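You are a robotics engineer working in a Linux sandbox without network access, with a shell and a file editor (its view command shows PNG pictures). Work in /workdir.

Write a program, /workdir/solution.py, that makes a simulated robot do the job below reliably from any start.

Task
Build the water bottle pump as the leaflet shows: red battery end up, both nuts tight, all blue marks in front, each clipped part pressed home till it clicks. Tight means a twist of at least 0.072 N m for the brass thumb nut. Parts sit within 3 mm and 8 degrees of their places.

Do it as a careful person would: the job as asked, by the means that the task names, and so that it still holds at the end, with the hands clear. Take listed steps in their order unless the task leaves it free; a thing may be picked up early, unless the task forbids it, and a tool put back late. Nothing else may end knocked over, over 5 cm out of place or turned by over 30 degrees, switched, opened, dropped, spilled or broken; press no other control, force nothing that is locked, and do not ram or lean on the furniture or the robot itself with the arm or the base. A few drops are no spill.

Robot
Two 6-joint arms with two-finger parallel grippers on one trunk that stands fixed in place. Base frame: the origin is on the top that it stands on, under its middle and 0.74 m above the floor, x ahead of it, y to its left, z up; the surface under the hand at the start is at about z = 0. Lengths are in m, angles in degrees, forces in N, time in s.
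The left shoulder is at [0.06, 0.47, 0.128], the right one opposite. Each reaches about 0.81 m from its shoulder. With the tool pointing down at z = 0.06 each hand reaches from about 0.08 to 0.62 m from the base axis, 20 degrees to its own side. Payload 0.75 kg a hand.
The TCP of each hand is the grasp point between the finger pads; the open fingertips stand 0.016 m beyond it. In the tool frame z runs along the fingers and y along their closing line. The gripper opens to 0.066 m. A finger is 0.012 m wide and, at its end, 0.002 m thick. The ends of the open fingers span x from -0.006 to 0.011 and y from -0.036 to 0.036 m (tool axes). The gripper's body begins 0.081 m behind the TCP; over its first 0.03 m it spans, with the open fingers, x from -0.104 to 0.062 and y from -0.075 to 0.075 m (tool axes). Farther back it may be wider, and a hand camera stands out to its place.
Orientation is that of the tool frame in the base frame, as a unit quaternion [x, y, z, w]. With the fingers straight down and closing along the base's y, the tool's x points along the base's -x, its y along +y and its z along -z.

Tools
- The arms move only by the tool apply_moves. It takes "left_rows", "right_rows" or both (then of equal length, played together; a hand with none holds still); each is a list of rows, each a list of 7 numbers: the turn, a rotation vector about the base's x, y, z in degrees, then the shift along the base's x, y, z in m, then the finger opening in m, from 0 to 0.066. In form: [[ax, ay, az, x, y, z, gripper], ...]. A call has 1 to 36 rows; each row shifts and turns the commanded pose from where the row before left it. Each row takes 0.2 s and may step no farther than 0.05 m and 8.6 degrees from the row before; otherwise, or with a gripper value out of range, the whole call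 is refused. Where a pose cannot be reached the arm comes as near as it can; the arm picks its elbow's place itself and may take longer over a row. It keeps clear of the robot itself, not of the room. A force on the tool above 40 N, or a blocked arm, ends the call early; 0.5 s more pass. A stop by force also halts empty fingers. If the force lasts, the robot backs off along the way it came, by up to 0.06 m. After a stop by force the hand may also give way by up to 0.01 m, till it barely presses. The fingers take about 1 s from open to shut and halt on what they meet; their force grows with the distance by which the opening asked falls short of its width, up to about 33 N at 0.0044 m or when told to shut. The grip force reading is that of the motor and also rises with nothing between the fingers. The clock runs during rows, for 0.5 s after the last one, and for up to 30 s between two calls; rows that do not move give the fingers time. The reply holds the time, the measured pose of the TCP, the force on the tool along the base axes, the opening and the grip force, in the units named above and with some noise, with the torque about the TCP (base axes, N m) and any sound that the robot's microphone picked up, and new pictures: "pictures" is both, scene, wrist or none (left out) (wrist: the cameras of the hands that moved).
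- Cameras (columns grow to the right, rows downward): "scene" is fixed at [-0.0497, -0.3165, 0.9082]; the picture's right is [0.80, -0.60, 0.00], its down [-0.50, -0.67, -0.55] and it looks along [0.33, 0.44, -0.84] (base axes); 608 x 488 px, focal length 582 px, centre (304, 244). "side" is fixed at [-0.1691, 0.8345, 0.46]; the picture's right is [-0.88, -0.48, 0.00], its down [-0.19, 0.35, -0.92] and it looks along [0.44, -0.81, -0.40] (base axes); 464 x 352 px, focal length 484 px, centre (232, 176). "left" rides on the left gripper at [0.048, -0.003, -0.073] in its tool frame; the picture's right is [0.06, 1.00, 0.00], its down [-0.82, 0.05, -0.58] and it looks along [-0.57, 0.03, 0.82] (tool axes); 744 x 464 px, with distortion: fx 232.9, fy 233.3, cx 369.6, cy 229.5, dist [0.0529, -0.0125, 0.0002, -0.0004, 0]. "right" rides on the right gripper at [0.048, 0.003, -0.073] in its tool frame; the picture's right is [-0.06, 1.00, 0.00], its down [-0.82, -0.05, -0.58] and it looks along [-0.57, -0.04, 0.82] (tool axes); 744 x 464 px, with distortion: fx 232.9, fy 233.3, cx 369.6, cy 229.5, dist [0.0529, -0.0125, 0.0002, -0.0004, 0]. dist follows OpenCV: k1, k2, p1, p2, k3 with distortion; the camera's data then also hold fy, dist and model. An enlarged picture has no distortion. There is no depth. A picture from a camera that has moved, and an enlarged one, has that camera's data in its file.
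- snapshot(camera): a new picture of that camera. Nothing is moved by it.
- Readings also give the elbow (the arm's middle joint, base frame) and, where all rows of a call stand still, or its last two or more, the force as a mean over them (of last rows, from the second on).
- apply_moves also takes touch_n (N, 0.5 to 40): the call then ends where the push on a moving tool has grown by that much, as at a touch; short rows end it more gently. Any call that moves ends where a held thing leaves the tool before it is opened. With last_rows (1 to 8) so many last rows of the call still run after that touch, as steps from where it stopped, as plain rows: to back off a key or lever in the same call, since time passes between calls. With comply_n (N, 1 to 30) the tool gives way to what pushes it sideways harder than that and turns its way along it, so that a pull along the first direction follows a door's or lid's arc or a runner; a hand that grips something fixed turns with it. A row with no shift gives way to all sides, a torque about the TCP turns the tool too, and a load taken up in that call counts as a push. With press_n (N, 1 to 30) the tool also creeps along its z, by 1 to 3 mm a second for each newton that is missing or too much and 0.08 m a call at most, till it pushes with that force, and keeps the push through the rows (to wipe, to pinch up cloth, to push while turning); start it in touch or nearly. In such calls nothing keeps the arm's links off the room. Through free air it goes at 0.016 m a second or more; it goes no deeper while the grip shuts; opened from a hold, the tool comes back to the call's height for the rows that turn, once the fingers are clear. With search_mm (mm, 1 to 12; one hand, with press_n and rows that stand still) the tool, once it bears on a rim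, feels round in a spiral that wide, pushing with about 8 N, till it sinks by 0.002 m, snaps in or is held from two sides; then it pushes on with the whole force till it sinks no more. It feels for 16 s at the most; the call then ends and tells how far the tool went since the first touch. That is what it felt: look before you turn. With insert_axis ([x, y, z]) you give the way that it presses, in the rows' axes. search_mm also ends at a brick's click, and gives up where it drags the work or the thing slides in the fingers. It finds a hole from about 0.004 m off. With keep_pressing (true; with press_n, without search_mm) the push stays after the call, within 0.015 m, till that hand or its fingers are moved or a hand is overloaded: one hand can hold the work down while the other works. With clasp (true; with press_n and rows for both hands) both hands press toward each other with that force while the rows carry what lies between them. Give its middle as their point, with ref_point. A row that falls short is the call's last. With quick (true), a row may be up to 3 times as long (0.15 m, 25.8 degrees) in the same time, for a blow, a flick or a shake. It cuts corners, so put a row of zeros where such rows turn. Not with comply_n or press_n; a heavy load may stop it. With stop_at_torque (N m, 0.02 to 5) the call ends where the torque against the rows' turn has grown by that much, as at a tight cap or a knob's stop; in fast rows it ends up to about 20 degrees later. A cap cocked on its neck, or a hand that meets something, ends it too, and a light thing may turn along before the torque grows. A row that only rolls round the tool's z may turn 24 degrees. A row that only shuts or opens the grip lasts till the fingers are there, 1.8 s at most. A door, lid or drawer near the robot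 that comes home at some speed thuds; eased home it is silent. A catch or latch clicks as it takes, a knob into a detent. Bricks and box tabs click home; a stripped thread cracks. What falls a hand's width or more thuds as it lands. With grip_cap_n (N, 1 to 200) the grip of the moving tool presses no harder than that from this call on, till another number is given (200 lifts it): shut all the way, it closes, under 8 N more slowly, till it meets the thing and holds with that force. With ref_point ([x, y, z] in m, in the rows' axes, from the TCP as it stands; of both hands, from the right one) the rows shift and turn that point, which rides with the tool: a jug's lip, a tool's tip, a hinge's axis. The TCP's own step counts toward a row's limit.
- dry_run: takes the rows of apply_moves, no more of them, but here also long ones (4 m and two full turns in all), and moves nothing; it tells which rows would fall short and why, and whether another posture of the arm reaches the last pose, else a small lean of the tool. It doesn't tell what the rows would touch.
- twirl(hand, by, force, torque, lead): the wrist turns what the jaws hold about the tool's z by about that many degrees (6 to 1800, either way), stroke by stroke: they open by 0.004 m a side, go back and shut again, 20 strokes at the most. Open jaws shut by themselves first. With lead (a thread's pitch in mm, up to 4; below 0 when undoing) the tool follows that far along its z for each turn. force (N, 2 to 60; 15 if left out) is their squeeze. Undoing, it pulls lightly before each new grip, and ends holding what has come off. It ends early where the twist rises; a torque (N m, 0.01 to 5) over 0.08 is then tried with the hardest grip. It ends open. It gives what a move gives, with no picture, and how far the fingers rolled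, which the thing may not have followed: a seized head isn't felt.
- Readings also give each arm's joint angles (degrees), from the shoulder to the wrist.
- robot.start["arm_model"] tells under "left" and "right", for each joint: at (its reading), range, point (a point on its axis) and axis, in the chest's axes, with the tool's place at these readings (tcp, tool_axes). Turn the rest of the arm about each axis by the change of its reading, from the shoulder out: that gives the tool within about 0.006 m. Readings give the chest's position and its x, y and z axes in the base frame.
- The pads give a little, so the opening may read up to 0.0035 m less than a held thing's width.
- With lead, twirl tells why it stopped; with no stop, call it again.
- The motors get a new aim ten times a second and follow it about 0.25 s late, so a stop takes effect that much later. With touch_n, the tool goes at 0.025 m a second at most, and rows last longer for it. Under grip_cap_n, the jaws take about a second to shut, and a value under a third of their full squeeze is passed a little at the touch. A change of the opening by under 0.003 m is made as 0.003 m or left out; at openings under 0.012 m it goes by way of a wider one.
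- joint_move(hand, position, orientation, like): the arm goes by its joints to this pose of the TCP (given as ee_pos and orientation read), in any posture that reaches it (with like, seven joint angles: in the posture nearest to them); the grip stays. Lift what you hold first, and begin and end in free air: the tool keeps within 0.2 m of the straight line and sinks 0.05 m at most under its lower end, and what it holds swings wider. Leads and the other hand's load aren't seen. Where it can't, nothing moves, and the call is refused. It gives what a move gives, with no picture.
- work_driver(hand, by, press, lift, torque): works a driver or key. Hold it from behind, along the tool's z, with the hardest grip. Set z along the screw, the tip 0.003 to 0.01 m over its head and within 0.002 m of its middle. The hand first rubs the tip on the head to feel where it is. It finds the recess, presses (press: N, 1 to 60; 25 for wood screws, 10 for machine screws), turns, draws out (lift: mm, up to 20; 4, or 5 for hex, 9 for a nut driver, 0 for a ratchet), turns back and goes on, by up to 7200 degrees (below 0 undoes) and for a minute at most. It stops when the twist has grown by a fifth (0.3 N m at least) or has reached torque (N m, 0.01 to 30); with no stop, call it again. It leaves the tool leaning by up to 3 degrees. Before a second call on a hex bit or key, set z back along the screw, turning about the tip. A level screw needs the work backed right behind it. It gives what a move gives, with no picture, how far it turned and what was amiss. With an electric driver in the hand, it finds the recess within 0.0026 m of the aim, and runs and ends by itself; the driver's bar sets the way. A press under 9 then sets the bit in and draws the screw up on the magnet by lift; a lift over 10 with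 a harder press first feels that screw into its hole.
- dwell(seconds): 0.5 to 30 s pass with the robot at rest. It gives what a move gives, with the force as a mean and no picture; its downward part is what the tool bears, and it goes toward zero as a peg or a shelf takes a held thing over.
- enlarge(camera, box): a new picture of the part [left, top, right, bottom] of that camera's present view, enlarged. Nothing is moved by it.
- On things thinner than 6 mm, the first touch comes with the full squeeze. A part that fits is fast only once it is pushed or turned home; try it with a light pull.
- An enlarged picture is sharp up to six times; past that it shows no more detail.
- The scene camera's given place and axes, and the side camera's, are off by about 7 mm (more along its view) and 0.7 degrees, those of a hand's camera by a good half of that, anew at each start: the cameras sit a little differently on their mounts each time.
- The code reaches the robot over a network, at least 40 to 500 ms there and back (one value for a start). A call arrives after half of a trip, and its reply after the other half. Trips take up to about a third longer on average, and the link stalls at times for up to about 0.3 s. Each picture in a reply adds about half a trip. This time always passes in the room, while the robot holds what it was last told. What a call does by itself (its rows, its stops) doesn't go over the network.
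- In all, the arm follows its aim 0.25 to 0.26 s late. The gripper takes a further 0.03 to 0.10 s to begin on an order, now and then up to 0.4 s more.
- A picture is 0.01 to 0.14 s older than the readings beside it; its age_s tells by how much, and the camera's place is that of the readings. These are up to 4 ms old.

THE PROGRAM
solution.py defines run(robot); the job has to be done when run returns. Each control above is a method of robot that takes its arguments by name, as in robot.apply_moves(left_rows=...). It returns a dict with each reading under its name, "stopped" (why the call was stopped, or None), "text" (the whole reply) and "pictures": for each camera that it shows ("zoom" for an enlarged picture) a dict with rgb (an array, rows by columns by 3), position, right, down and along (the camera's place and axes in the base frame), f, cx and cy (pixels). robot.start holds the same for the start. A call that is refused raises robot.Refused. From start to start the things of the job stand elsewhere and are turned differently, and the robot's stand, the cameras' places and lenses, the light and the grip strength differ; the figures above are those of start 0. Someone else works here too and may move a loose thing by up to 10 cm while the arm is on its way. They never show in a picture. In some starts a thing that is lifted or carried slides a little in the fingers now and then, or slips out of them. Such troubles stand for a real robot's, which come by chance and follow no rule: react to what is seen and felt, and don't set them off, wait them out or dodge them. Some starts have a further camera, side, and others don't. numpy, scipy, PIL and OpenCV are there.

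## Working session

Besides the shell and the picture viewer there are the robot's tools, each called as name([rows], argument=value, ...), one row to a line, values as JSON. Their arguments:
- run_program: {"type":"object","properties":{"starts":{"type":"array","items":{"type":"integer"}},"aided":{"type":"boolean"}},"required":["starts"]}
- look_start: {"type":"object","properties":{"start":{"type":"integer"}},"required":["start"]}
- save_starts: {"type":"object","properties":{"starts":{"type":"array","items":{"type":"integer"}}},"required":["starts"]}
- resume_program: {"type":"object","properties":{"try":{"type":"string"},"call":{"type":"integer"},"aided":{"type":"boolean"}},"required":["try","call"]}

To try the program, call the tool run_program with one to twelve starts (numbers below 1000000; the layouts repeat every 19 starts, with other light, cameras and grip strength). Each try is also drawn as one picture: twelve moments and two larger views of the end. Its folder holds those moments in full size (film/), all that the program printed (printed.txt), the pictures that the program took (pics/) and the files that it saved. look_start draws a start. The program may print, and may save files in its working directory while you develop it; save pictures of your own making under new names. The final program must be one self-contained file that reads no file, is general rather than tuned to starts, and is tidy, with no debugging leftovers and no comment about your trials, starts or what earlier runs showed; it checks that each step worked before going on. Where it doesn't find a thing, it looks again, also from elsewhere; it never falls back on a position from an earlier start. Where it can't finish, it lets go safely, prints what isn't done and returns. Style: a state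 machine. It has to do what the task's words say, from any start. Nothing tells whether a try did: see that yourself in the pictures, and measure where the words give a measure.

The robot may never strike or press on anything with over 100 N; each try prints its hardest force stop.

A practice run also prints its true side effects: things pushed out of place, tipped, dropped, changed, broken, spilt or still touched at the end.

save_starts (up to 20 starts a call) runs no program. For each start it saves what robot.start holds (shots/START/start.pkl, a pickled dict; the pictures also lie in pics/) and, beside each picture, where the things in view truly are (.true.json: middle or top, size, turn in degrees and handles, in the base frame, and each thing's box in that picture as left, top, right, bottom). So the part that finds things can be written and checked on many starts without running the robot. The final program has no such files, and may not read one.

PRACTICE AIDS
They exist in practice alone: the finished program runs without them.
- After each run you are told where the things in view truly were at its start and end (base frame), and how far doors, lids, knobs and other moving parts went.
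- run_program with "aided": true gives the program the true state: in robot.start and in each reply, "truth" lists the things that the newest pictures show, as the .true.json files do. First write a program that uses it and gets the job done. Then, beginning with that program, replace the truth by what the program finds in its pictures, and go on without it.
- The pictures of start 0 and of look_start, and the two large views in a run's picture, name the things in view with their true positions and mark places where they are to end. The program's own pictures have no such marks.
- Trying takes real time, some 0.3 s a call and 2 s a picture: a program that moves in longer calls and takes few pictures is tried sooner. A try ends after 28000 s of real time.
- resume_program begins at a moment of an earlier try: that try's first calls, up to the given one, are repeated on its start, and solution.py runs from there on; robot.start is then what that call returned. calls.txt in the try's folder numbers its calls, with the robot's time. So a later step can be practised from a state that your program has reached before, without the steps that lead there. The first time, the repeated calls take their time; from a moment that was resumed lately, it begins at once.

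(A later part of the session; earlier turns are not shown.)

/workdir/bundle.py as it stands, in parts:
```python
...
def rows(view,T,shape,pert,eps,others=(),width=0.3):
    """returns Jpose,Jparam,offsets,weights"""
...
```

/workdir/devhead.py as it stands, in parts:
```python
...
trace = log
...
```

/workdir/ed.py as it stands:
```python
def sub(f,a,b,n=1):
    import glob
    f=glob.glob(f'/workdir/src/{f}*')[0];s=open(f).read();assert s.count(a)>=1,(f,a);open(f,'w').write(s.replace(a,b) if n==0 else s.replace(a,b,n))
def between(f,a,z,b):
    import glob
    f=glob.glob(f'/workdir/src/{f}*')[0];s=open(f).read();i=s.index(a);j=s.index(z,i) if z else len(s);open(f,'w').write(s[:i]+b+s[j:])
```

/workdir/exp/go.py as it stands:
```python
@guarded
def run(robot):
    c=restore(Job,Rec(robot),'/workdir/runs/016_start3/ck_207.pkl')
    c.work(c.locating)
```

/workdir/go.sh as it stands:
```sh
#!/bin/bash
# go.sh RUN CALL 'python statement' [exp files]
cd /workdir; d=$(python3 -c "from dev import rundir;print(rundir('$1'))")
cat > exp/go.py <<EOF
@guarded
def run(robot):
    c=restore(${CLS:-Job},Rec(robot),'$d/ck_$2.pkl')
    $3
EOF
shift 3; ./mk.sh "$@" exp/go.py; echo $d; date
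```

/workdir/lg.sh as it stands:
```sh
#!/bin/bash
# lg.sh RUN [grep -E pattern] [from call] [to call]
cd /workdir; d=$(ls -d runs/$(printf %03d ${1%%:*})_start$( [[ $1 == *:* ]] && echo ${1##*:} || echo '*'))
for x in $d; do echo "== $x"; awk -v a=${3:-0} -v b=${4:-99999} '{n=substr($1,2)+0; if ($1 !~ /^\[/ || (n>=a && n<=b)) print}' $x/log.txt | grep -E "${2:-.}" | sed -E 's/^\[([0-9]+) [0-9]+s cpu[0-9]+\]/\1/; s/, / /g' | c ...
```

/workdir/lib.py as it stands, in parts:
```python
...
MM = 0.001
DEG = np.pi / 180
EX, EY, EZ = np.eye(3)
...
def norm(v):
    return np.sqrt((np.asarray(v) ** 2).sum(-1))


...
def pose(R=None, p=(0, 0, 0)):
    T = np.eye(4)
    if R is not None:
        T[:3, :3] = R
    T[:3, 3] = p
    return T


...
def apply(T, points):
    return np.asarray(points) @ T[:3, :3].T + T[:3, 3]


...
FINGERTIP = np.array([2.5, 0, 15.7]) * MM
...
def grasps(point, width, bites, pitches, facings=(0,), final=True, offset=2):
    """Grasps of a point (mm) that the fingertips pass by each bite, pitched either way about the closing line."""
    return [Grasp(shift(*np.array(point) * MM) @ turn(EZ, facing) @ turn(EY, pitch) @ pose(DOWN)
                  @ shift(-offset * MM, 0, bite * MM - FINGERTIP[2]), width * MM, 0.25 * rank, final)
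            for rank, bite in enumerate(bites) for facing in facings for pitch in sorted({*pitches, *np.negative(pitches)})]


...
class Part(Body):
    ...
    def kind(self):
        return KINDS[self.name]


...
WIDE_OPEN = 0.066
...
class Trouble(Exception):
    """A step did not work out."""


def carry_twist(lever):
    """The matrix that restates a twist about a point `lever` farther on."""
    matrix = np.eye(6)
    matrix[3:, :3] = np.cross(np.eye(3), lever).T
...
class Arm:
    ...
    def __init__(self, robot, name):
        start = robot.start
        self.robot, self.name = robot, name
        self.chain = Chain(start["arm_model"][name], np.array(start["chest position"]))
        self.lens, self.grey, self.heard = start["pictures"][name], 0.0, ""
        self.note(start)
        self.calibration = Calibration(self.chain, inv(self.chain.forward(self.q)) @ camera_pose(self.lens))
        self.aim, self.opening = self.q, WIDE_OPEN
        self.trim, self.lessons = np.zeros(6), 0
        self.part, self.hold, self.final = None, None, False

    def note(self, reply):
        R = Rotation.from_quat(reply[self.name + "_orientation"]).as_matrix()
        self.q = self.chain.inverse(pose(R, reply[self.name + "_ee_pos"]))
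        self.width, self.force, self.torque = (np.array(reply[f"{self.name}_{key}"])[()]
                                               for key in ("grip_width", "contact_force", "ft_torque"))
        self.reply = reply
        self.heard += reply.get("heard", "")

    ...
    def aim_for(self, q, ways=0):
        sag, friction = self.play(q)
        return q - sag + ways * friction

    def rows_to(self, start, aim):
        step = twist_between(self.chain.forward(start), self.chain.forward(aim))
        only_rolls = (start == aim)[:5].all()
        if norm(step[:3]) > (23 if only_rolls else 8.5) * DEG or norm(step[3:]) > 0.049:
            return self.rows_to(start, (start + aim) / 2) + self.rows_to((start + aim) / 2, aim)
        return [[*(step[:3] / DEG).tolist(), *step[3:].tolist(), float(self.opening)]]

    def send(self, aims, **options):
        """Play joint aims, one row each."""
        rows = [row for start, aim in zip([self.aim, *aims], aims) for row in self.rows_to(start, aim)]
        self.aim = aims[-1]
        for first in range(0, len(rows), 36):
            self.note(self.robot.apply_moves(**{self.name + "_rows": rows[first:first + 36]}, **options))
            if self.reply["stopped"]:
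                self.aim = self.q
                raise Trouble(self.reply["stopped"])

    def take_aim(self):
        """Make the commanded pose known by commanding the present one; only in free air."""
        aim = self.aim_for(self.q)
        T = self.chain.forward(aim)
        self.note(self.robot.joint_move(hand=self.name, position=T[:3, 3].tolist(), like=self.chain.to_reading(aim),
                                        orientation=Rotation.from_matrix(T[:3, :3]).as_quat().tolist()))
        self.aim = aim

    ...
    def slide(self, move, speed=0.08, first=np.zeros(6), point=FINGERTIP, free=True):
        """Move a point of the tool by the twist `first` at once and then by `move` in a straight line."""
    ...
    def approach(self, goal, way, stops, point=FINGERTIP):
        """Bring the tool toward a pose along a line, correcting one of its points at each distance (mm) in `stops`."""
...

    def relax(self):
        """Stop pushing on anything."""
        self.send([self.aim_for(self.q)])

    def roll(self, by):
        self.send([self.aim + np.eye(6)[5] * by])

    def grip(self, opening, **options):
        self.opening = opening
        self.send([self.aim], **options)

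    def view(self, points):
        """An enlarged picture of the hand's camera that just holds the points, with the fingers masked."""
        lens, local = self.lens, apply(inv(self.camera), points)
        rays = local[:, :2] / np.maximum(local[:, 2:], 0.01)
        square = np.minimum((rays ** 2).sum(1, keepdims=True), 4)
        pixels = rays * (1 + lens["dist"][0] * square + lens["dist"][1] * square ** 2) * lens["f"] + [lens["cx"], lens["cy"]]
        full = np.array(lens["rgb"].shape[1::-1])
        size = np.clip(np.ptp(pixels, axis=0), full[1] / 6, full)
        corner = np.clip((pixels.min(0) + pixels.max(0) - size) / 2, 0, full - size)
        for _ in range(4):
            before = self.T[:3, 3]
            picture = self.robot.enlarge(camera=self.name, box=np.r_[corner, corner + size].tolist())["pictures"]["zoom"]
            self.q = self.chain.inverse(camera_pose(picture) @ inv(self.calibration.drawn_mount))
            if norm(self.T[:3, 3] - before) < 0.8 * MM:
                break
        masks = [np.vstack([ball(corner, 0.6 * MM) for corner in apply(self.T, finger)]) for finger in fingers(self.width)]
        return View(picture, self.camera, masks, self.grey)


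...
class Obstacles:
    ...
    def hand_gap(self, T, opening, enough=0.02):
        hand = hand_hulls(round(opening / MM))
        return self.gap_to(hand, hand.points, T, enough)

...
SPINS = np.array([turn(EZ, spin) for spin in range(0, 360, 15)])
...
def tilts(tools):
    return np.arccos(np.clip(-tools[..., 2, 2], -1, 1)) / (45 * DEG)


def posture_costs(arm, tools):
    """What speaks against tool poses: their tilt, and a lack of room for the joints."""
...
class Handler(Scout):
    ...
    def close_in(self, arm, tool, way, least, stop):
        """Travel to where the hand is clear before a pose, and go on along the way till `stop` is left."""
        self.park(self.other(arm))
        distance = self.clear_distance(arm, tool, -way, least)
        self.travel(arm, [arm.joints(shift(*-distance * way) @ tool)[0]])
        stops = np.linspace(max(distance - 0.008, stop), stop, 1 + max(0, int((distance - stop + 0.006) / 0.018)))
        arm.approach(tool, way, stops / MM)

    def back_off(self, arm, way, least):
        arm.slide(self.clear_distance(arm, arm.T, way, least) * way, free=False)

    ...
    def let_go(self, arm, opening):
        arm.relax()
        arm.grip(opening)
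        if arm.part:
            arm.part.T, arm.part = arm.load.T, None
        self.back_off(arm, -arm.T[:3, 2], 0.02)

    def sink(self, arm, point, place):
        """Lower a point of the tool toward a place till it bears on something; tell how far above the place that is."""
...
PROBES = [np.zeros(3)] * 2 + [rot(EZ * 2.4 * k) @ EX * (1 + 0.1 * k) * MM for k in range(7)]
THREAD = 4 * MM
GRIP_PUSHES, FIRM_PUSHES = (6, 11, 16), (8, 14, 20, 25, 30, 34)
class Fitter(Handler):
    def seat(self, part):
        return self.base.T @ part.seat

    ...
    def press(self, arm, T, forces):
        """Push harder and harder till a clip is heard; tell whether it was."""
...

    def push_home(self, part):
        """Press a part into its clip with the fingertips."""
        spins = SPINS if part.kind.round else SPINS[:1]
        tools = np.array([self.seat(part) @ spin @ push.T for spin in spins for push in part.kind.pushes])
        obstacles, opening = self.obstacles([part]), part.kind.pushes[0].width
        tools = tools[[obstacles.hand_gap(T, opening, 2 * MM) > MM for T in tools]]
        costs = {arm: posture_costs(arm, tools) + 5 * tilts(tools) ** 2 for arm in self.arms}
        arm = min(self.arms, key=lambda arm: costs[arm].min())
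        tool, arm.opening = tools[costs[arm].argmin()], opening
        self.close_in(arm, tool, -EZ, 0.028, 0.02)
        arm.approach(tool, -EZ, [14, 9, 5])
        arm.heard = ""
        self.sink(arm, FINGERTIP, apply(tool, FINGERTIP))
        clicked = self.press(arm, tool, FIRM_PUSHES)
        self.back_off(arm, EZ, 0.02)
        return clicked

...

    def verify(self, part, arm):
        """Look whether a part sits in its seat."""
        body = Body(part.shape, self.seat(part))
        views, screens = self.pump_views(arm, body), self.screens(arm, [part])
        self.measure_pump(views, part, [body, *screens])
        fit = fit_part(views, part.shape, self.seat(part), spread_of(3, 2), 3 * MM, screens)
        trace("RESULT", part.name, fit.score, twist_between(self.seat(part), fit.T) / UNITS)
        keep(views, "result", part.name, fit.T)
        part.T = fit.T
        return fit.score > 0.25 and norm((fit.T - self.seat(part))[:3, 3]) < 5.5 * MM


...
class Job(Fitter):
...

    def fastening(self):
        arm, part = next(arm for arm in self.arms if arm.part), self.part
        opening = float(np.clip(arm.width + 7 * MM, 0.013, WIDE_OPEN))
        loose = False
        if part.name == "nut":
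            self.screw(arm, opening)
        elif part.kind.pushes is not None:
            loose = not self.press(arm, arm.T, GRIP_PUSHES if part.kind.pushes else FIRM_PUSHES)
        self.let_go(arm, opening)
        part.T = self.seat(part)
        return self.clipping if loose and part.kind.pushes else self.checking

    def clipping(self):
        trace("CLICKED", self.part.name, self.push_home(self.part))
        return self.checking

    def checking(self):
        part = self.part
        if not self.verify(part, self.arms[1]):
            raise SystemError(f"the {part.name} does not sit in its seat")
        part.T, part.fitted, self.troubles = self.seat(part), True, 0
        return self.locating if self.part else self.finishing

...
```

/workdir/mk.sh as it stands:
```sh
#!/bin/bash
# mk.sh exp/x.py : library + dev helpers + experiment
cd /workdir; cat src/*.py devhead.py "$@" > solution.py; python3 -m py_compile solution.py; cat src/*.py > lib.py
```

View /workdir/v/a.png

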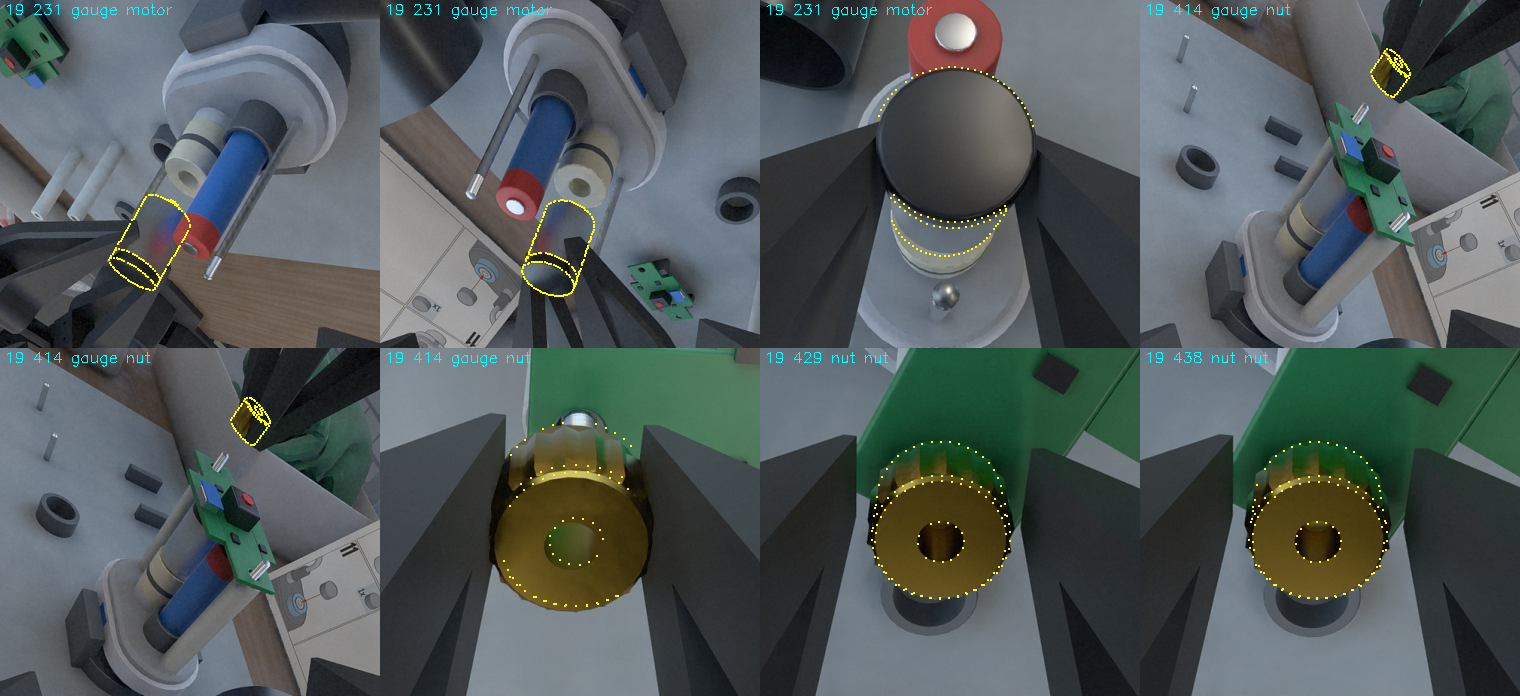

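```bash
cd /workdir
python3 - <<'EOF'
from ed import *
between('e_arm','    def send(self','    def take_aim','''    def queue(self, aims):
        """Add a row for each of some joint aims to those that are to be played."""
        for aim in aims:
            self.rows += self.rows_to(self.aim, aim)
            self.aim = aim

    def send(self, aims, **options):
        self.queue(aims)
        rows, self.rows = self.rows, []
        for first in range(0, len(rows), 36):
            self.note(self.robot.apply_moves(**{self.name + "_rows": rows[first:first + 36]}, **options))
            if self.reply["stopped"]:
                self.aim = self.q
                raise Stopped(self.reply["stopped"])

''')
sub('e_arm','''    """A step did not work out."""
''','''    """A step did not work out."""


class Stopped(Trouble):
    """A move was cut short, so that the commanded pose is only roughly known."""
''')
sub('e_arm','self.aim, self.opening = self.q, WIDE_OPEN','self.aim, self.opening, self.rows = self.q, WIDE_OPEN, []')
between('e_arm','    def relax','    def view','''    def relax(self):
        """Begin the next move by no longer pushing on anything."""
        self.queue([self.aim_for(self.q)])

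    def roll_to(self, roll, **options):
        self.send([np.r_[self.aim[:5], roll]], **options)

    def grip(self, opening, wait=True):
        self.relax()
        self.opening = opening
        (self.send if wait else self.queue)([self.aim])

''')
sub('i_handle','''        arm.relax()
        arm.grip(opening)''','''        arm.grip(opening)''')
between('j_fit','    def push_home','    def verify','''    def reach_for(self, part, choices, margin, height):
        """Bring the better placed hand to a height over a seated part, as in one of some grasps; tell arm and pose."""
        spins = SPINS if part.kind.round else SPINS[:1]
        tools = np.array([self.seat(part) @ spin @ grasp.T for spin in spins for grasp in choices])
        obstacles, opening = self.obstacles([part]), choices[0].width + 2 * margin
        crowding = [np.exp(-obstacles.hand_gap(T, opening, 3 * MM) / MM) for T in tools]
        costs = {arm: posture_costs(arm, tools) + 5 * tilts(tools) ** 2 + crowding for arm in self.arms}
        arm = min(self.arms, key=lambda arm: costs[arm].min())
        tool, arm.opening = tools[costs[arm].argmin()], opening
        self.close_in(arm, tool, -EZ, 0.028, 0.02)
        arm.approach(tool, -EZ, np.linspace(14, height / MM, 3))
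        return arm, tool

    def push_home(self, part):
        """Press a part into its clip with the fingertips."""
        arm, tool = self.reach_for(part, part.kind.pushes, 0, 5 * MM)
        arm.heard = ""
        self.sink(arm, FINGERTIP, apply(tool, FINGERTIP))
        clicked = self.press(arm, tool, FIRM_PUSHES)
        self.back_off(arm, EZ, 0.02)
        return clicked

    def screw_down(self, part):
        """Turn a nut stroke by stroke till it is tight, which is when it stops the wrist again right after a stop."""
        height = max(0, (part.T - self.seat(part))[2, 3])
        arm, tool = self.reach_for(part, part.kind.grasps[:1], 3.5 * MM, height + MM)
        opening, point, stops = arm.opening, FINGERTIP * EZ, 0
        for _ in range(14):
            arm.roll_to(-STROKE / 2)
            for _ in range(3):
                miss = apply(tool, point) + (height + 0.5 * MM) * EZ - apply(arm.T, point)
                trace("  centre", -miss / MM, tilts(arm.T) * 45)
                if norm(miss * [1, 1, 0.6]) < 0.9 * MM:
                    break
                arm.slide(miss, point=point, free=False)
            start = arm.q[5]
            try:
                arm.grip(0, wait=False)
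                arm.roll_to(STROKE / 2, stop_at_torque=TIGHT)
                stops = 0
            except Stopped as stop:
                trace("stopped", stop)
                stops = 1 + stops * (arm.q[5] - start < 90 * DEG)
            height = max(0, height - PITCH * (arm.q[5] - start) / (2 * np.pi))
            trace("  stroke", (arm.q[5] - start) / DEG, height / MM, (apply(arm.T, point) - apply(tool, point)) / MM, arm.force, arm.torque, arm.width / MM, arm.heard)
            arm.grip(opening, wait=stops == 2)
            if stops == 2:
                break
        self.back_off(arm, EZ, 0.025)
        arm.take_aim()
        return stops == 2

''')
sub('j_fit','THREAD = 4 * MM','THREAD, PITCH, STROKE, TIGHT = 4.2 * MM, 0.7 * MM, 336 * DEG, 0.1')
between('k_job','    def fastening','    def checking','''    def fastening(self):
        arm, part = next(arm for arm in self.arms if arm.part), self.part
        pushes = part.kind.pushes
        loose = pushes is not None and not self.press(arm, arm.T, GRIP_PUSHES if pushes else FIRM_PUSHES)
        self.let_go(arm, float(np.clip(arm.width + 7 * MM, 0.013, WIDE_OPEN)))
        if part.name == "nut":
            return self.screwing
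        return self.clipping if loose and pushes else self.checking

    def screwing(self):
        trace("TIGHT", self.screw_down(self.part))
        return self.checking

    def clipping(self):
        trace("CLICKED", self.part.name, self.push_home(self.part))
        return self.checking

''')
EOF
./go.sh 19 421 "c.checking=lambda:c.verify(c.part,c.arms[1]) and None; c.work(c.fastening)"
```

```text
/workdir/runs/019_start3
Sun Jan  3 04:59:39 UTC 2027
```

resume_program(try="019_start3", call=421)

```text
start 3: the program ran to its end; ended at 885 s after 83 calls; force stops 0; side effects: none; picture: runs/020_start3/film.png
truly, at the start (base frame, m): red valve middle [0.394, 0.338, 0.017], turned -26.0 degrees; blue battery middle [0.328, 0.196, 0.042], turned 158.0 degrees; white spacer middle [0.31, 0.25, 0.043], turned -90.0 degrees; white spacer middle [0.31, 0.31, 0.043], turned -90.0 degrees; green circuit board middle [0.395, 0.25, 0.027], turned -90.0 degrees; blue lamp ring middle [0.146, -0.161, 0.004], turned 96.0 degrees; pump head middle [0.355, 0.365, 0.02], turned 75.0 degrees; pump motor middle [0.262, 0.137, 0.021], turned -40.0 degrees; brass thumb nut middle [0.24, -0.015, 0.014], turned -90.0 degrees; brass thumb nut middle [0.24, -0.07, 0.014], turned -90.0 degrees; black pump shell middle [0.415, -0.016, 0.038], turned 169.0 degrees; grey pump lid middle [0.304, -0.076, 0.022], turned 100.0 degrees; silver key middle [0.215, -0.138, 0.017], turned 42.0 degrees; steel spout middle [0.401, -0.114, 0.016], turned 142.0 degrees; green staff t-shirt middle [0.588, 0.398, 0.048], its own corners (two of the hem, then the upper outer ends) [[0.682, 0.406, 0.008], [0.578, 0.378, 0.006], [0.668, 0.527, 0.016], [0.657, 0.338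, 0.005]], the middle of its top edge [0.477, 0.43, 0.008], 12% lying open; tea towel middle [0.291, 0.532, 0.02], its own corners [[0.404, 0.457, 0.029], [0.404, 0.606, 0.005], [0.19, 0.606, 0.005], [0.182, 0.461, 0.024]], 25% lying open
truly, at the end (base frame, m): blue battery middle [0.346, 0.068, 0.082], turned 114.0 degrees; white spacer middle [0.344, 0.119, 0.082], turned 30.0 degrees; white spacer middle [0.346, 0.05, 0.082], turned -151.0 degrees; green circuit board middle [0.345, 0.085, 0.121], turned -88.0 degrees; blue lamp ring middle [0.146, -0.161, 0.004], turned 96.0 degrees; pump head middle [0.345, 0.095, 0.066], turned 2.0 degrees; pump motor middle [0.345, 0.095, 0.092], turned 114.0 degrees; brass thumb nut middle [0.344, 0.118, 0.123], turned -134.0 degrees; brass thumb nut middle [0.24, -0.07, 0.014], turned -90.0 degrees; black pump shell middle [0.415, -0.016, 0.038], turned 169.0 degrees; grey pump lid middle [0.304, -0.076, 0.022], turned 100.0 degrees; silver key middle [0.215, -0.138, 0.017], turned 42.0 degrees; steel spout middle [0.401, -0.115, 0.015], turned 143.0 degrees; pump base middle [0.345, 0.084, 0.067], turned -89.0 degrees; pump parts board middle [0.325, 0.085, 0.026], turned -90.0 degrees; tea towel middle [0.291, 0.532, 0.02], its own corners [[0.404, 0.457, 0.029], [0.404, 0.606, 0.005], [0.19, 0.606, 0.005], [0.182, 0.461, 0.024]], 25% lying open
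```

```bash
cd /workdir; W=230 ./lg.sh 20 | grep -v "approach\| > apply" | head -90
```

```text
== runs/020_start3
421 STATE fastening nut 
423 STATE screwing nut 
431   centre [0.52 0.49 -0.98] 0.235
432   centre [0.45 -0.41 1.26] 0.526
433   centre [0.55 -0.13 -1.04] 0.526
434   stroke 334.997 4.349 [0.42 -0.79 4.64] [-0.6 1.1 0.2] [0.05 0.03 0.05] 13.2 
435   centre [1.23 -1.57 -0.14] 0.717
436   centre [-0.3 0.35 0.77] 0.715
437   stroke 335.155 3.698 [-0.03 -0.87 5.59] [-0.1 -1.7 0.6] [-0.16 -0.08 0.08] 12.5 
438   centre [0.23 -0.53 1.38] 0.978
439   centre [-0.6 -1.09 -0.21] 0.768
440   centre [-1.45 -0.2 1.1] 0.62
442   stroke 334.76 3.047 [-1.18 -1.34 4.57] [-0.3 1.5 0.7] [-0.08 -0.09 0.07] 13.5 
443   centre [-0.29 -1.74 1.29] 1.038
444   centre [-0.71 -1.03 -0.4] 0.963
445   centre [-0.91 -0.83 -1.3] 0.964
447   stroke 334.976 2.395 [-1.29 -1.23 1.84] [2.7 -3.6 0.6] [0.14 0.06 0.07] 12.5 
448   centre [-1.5 -1.03 -1.45] 0.96
449   centre [-1.71 -1.17 -0.43] 0.985
450   centre [-1.71 -0.98 -0.74] 0.985
452   stroke 335.14 1.744 [-1.15 -1.5 2.53] [1.4 -2.8 0.3] [0.17 0.03 0.12] 13.5 
453   centre [-0.93 -1.52 0.28] 1.207
454   centre [-1.89 -0.34 0.21] 1.084
455   centre [-1.79 -0.54 0.21] 1.084
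457   stroke 334.572 1.093 [-2.21 -2.08 3.03] [-0.1 -1.1 -0.1] [-0.04 -0.04 0.08] 12.5 
458   centre [-1.54 -2.4 2.11] 1.453
459   centre [-2.31 -1.21 -0.87] 1.211
460   centre [-1.93 -0.67 -0.86] 1.215
462 stopped stopped in row 12 (left hand): the torque grew by the amount asked; the commanded pose is now the measured one
462   stroke 180.931 0.741 [-3.26 -0.31 0.66] [0.0 -1.3 0.1] [-0.03 0.15 -0.12] 12.5 
463   centre [-4.55 -3.11 11.94] 1.46
464   centre [-0.71 -0.34 15.83] 1.49
465   centre [1.22 -2.98 17.46] 1.187
467   stroke 335.012 0.09 [1.56 -4.5 34.73] [-1.8 3.6 -1.3] [-0.02 0.05 0.06] 0.0 
468   centre [0.83 -7.03 47.36] 2.179
469   centre [0.68 -3.35 11.98] 2.534
470   centre [0.38 -2.95 11.98] 2.534
472   stroke 335.746 0.0 [1.1 -4.73 26.1] [-4.2 3.8 -1.7] [0.02 -0.05 0.03] 0.0 
473   centre [-0.75 -7.26 38.54] 4.373
474   centre [0.96 -3.79 14.34] 4.402
475   centre [1.58 -3.42 13.62] 4.293
477   stroke 335.21 0.0 [1.59 -3.64 27.58] [-3.4 4.8 -1.2] [-0.04 -0.01 0.06] 0.0 
478   centre [0.14 -6.12 40.8] 6.32
479   centre [0.36 -3.49 12.12] 6.542
480   centre [0.26 -3.39 12.12] 6.545
482   stroke 335.269 0.0 [-0.05 -6.33 26.4] [-3.0 5.6 -2.3] [-0.01 0.06 0.07] 0.0 
483   centre [-1.11 -9.09 38.94] 8.622
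484   centre [-0.98 -3.1 8.52] 9.345
485   centre [-1.76 -2.26 8.78] 9.68
487   stroke 334.801 0.0 [-1.41 -4.56 21.7] [-3.0 3.2 -0.9] [0.01 0.03 0.04] 0.0 
488   centre [-2.6 -6.93 34.87] 11.323
489   centre [1.31 -2.93 13.07] 11.462
490   centre [0.79 -2.52 11.98] 11.574
492   stroke 334.858 0.0 [0.57 -4.97 25.48] [-4.9 5.4 -1.8] [-0.05 -0.01 0.02] 0.0 
493   centre [-2.05 -7.45 38.43] 13.585
494   centre [0.46 -2.44 8.57] 14.504
495   centre [0.25 -2.19 8.6] 14.651
497   stroke 334.742 0.0 [0.09 -3.76 23.33] [-5.2 6.0 -1.6] [-0.04 0.0 0.03] 0.0 
499    > joint_move {'hand': 'left'} None []
499 TIGHT False
499 STATE <lambda> nut 
504 pump 0.615 561 [-0.02 -0.03 1.56 -0.09 -0.57 0.12] [0.0 0.0 -0.31 0.46 -0.7 -0.7]
504 RESULT nut 0.341 [-2.89 -0.88 0.03 -0.41 -0.05 -0.05]
```

```bash
cd /workdir && ls && wc -l src/*.py && cat mk.sh go.sh lg.sh devhead.py && cat exp/all.py exp/go.py
```

```text
__pycache__
bundle.py
det.py
dev.py
devhead.py
ed.py
exp
go.sh
lg.sh
lib.py
mk.sh
mont.py
pics
runs
shots
show.py
solution.py
src
src_ctx4
start0
t1.py
t10.py
t2.py
t3.py
t4.py
t5.py
t6.py
t7.py
t8.py
t9.py
tru.py
v
   153 src/a_geom.py
   219 src/b_shapes.py
    45 src/c_parts.py
    92 src/c_tkinds.py
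   284 src/d_vision.py
   273 src/e_arm.py
   192 src/f_cell.py
   279 src/g_find.py
   146 src/h_plan.py
   110 src/i_handle.py
   149 src/j_fit.py
   100 src/k_job.py
  2042 total
#!/bin/bash
# mk.sh exp/x.py : library + dev helpers + experiment
cd /workdir; cat src/*.py devhead.py "$@" > solution.py; python3 -m py_compile solution.py; cat src/*.py > lib.py
#!/bin/bash
# go.sh RUN CALL 'python statement' [exp files]
cd /workdir; d=$(python3 -c "from dev import rundir;print(rundir('$1'))")
cat > exp/go.py <<EOF
@guarded
def run(robot):
    c=restore(${CLS:-Job},Rec(robot),'$d/ck_$2.pkl')
    $3
EOF
shift 3; ./mk.sh "$@" exp/go.py; echo $d; date
#!/bin/bash
# lg.sh RUN [grep -E pattern] [from call] [to call]
cd /workdir; d=$(ls -d runs/$(printf %03d ${1%%:*})_start$( [[ $1 == *:* ]] && echo ${1##*:} || echo '*'))
for x in $d; do echo "== $x"; awk -v a=${3:-0} -v b=${4:-99999} '{n=substr($1,2)+0; if ($1 !~ /^\[/ || (n>=a && n<=b)) print}' $x/log.txt | grep -E "${2:-.}" | sed -E 's/^\[([0-9]+) [0-9]+s cpu[0-9]+\]/\1/; s/, / /g' | cut -c1-${W:-170}; done

# ---- development only ----
import pickle as _pk, time as _tm, sys as _sys
cv2.setNumThreads(1)
_LOG = open('log.txt', 'w', buffering=1)
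_NOW = [0, 0]
UNITS = np.array([DEG] * 3 + [MM] * 3)
def log(*a):
    print(f'[{_NOW[0]} {_NOW[1]:.0f}s cpu{_tm.process_time():.0f}]', *[np.round(x, 2).tolist() if isinstance(x, np.ndarray) else round(float(x), 3) if isinstance(x, (float, np.floating)) else x for x in a], file=_LOG)
trace = log
class Rec:
    def __init__(s, robot):
        s._r = robot; s.start = robot.start; s.Refused = robot.Refused
        s._f = open('rec.pkl', 'wb'); s.n = 0; s.spent = {}; s.truth = {}
        s._put('start', {}, robot.start)
    def _put(s, name, kw, r):
        s.last = r
        if "left_ee_pos" in r: s.full = r
        r = dict(r)
        _NOW[:] = s.n, r.get('time_s', _NOW[1])
        r['pictures'] = {c: dict(p, rgb=None) for c, p in r.get('pictures', {}).items()}
        _pk.dump((name, kw, r), s._f); s._f.flush()
    def __getattr__(s, name):
        f = getattr(s._r, name)
        def call(**kw):
            t = _tm.time()
            r = f(**kw)
            s.n += 1
            c = s.spent.setdefault(name, [0, 0]); c[0] += 1; c[1] = round(c[1] + _tm.time() - t, 2)
            s._put(name, kw, r)
            if r.get('stopped') or 'heard' in r or name not in ('apply_moves', 'enlarge') or len(kw) > 1 and name == 'apply_moves':
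                log('   >', name, {k: v for k, v in kw.items() if 'rows' not in k and k not in ('position', 'like', 'orientation')}, r.get('stopped'), [l for l in r['text'].splitlines() if not l.startswith(('left_', 'right_', 'chest', 'time_s'))])
            return r
        return call
_VIEWS = open('views.pkl', 'wb')
def keep(views, *tag):
    _pk.dump(dict(tag=tag, call=_NOW[0], views=[dict(T=v.T, f=v.f, centre=v.centre, grey=v.grey, png=cv2.imencode('.png', v.rgb)[1], clear=cv2.imencode('.png', (v.clear * 255).astype(np.uint8))[1], tag=tag) for v in views]), _VIEWS); _VIEWS.flush()
_SKIP = ("force", "torque", 'robot', 'arms', 'parts', 'fixtures', 'zones', 'chain', 'calibration', 'part', 'reply', 'q', 'width', 'shape')
def checkpoint(c, name):
    own = lambda o: {k: v for k, v in vars(o).items() if k not in _SKIP and type(v).__module__ in ('builtins', 'numpy') and not callable(v)}
    _pk.dump(dict(reply={k: v for k, v in c.robot.full.items() if k not in ("pictures", "truth")}, cell=own(c), base=c.base.T if c.fixtures else None, parts=[own(p) for p in c.parts], arms=[(own(a), own(a.calibration), vars(a.chain), a.part and c.parts.index(a.part)) for a in c.arms]), open(f'ck_{_NOW[0]}.pkl', 'wb'))
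    return ''
def restore(cls, robot, path):
    d = _pk.load(open(path, 'rb'))
    s0 = _pk.load(open('/workdir/shots/1/start.pkl', 'rb'))
    robot.start = {**s0, **robot.start, 'arm_model': s0['arm_model'], 'pictures': s0['pictures']}
    robot.n = _NOW[0] = int(path.split('_')[-1][:-4])
    c = cls(robot); vars(c).update(d['cell']); c.lay_out(c.frame, True)
    if d.get('base') is not None: c.base.T = d['base']
    for p, v in zip(c.parts, d['parts']): vars(p).update(v, seat=p.seat)
    for a, (v, w, ch, i) in zip(c.arms, d['arms']):
        vars(a).update(v); vars(a.calibration).update(w); vars(a.chain).update(ch); a.note(robot.start); a.part = None if i is None else c.parts[i]
    return c
def guarded(f):
    def g(robot):
        import traceback
        try: f(robot)
        except Exception as e:
            log(traceback.format_exc()); print('EXC', repr(e)[:150])
    return g
def describe(t):
    if t is None: return 'held'
    z = t.tool[:3, 2]; x = t.tool[:3, 0]
    return f"{t.arm.name[0]}({t.tool[0,3]*100:.0f},{t.tool[1,3]*100:.0f} t{angle(z,-EZ)/DEG:.0f}@{np.arctan2(z[1],z[0])/DEG:.0f} x@{np.arctan2(x[1],x[0])/DEG:.0f} p{angle(t.grasp.T[:3,2],-EZ)/DEG:.0f} c{t.grasp.cost} o{(t.opening-t.grasp.width)*500:.1f})"
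@guarded
def run(robot):
    job = Job(Rec(robot))
    job.work(job.getting_ready)
@guarded
def run(robot):
    c=restore(Job,Rec(robot),'/workdir/runs/019_start3/ck_421.pkl')
    c.checking=lambda:c.verify(c.part,c.arms[1]) and None; c.work(c.fastening)
```

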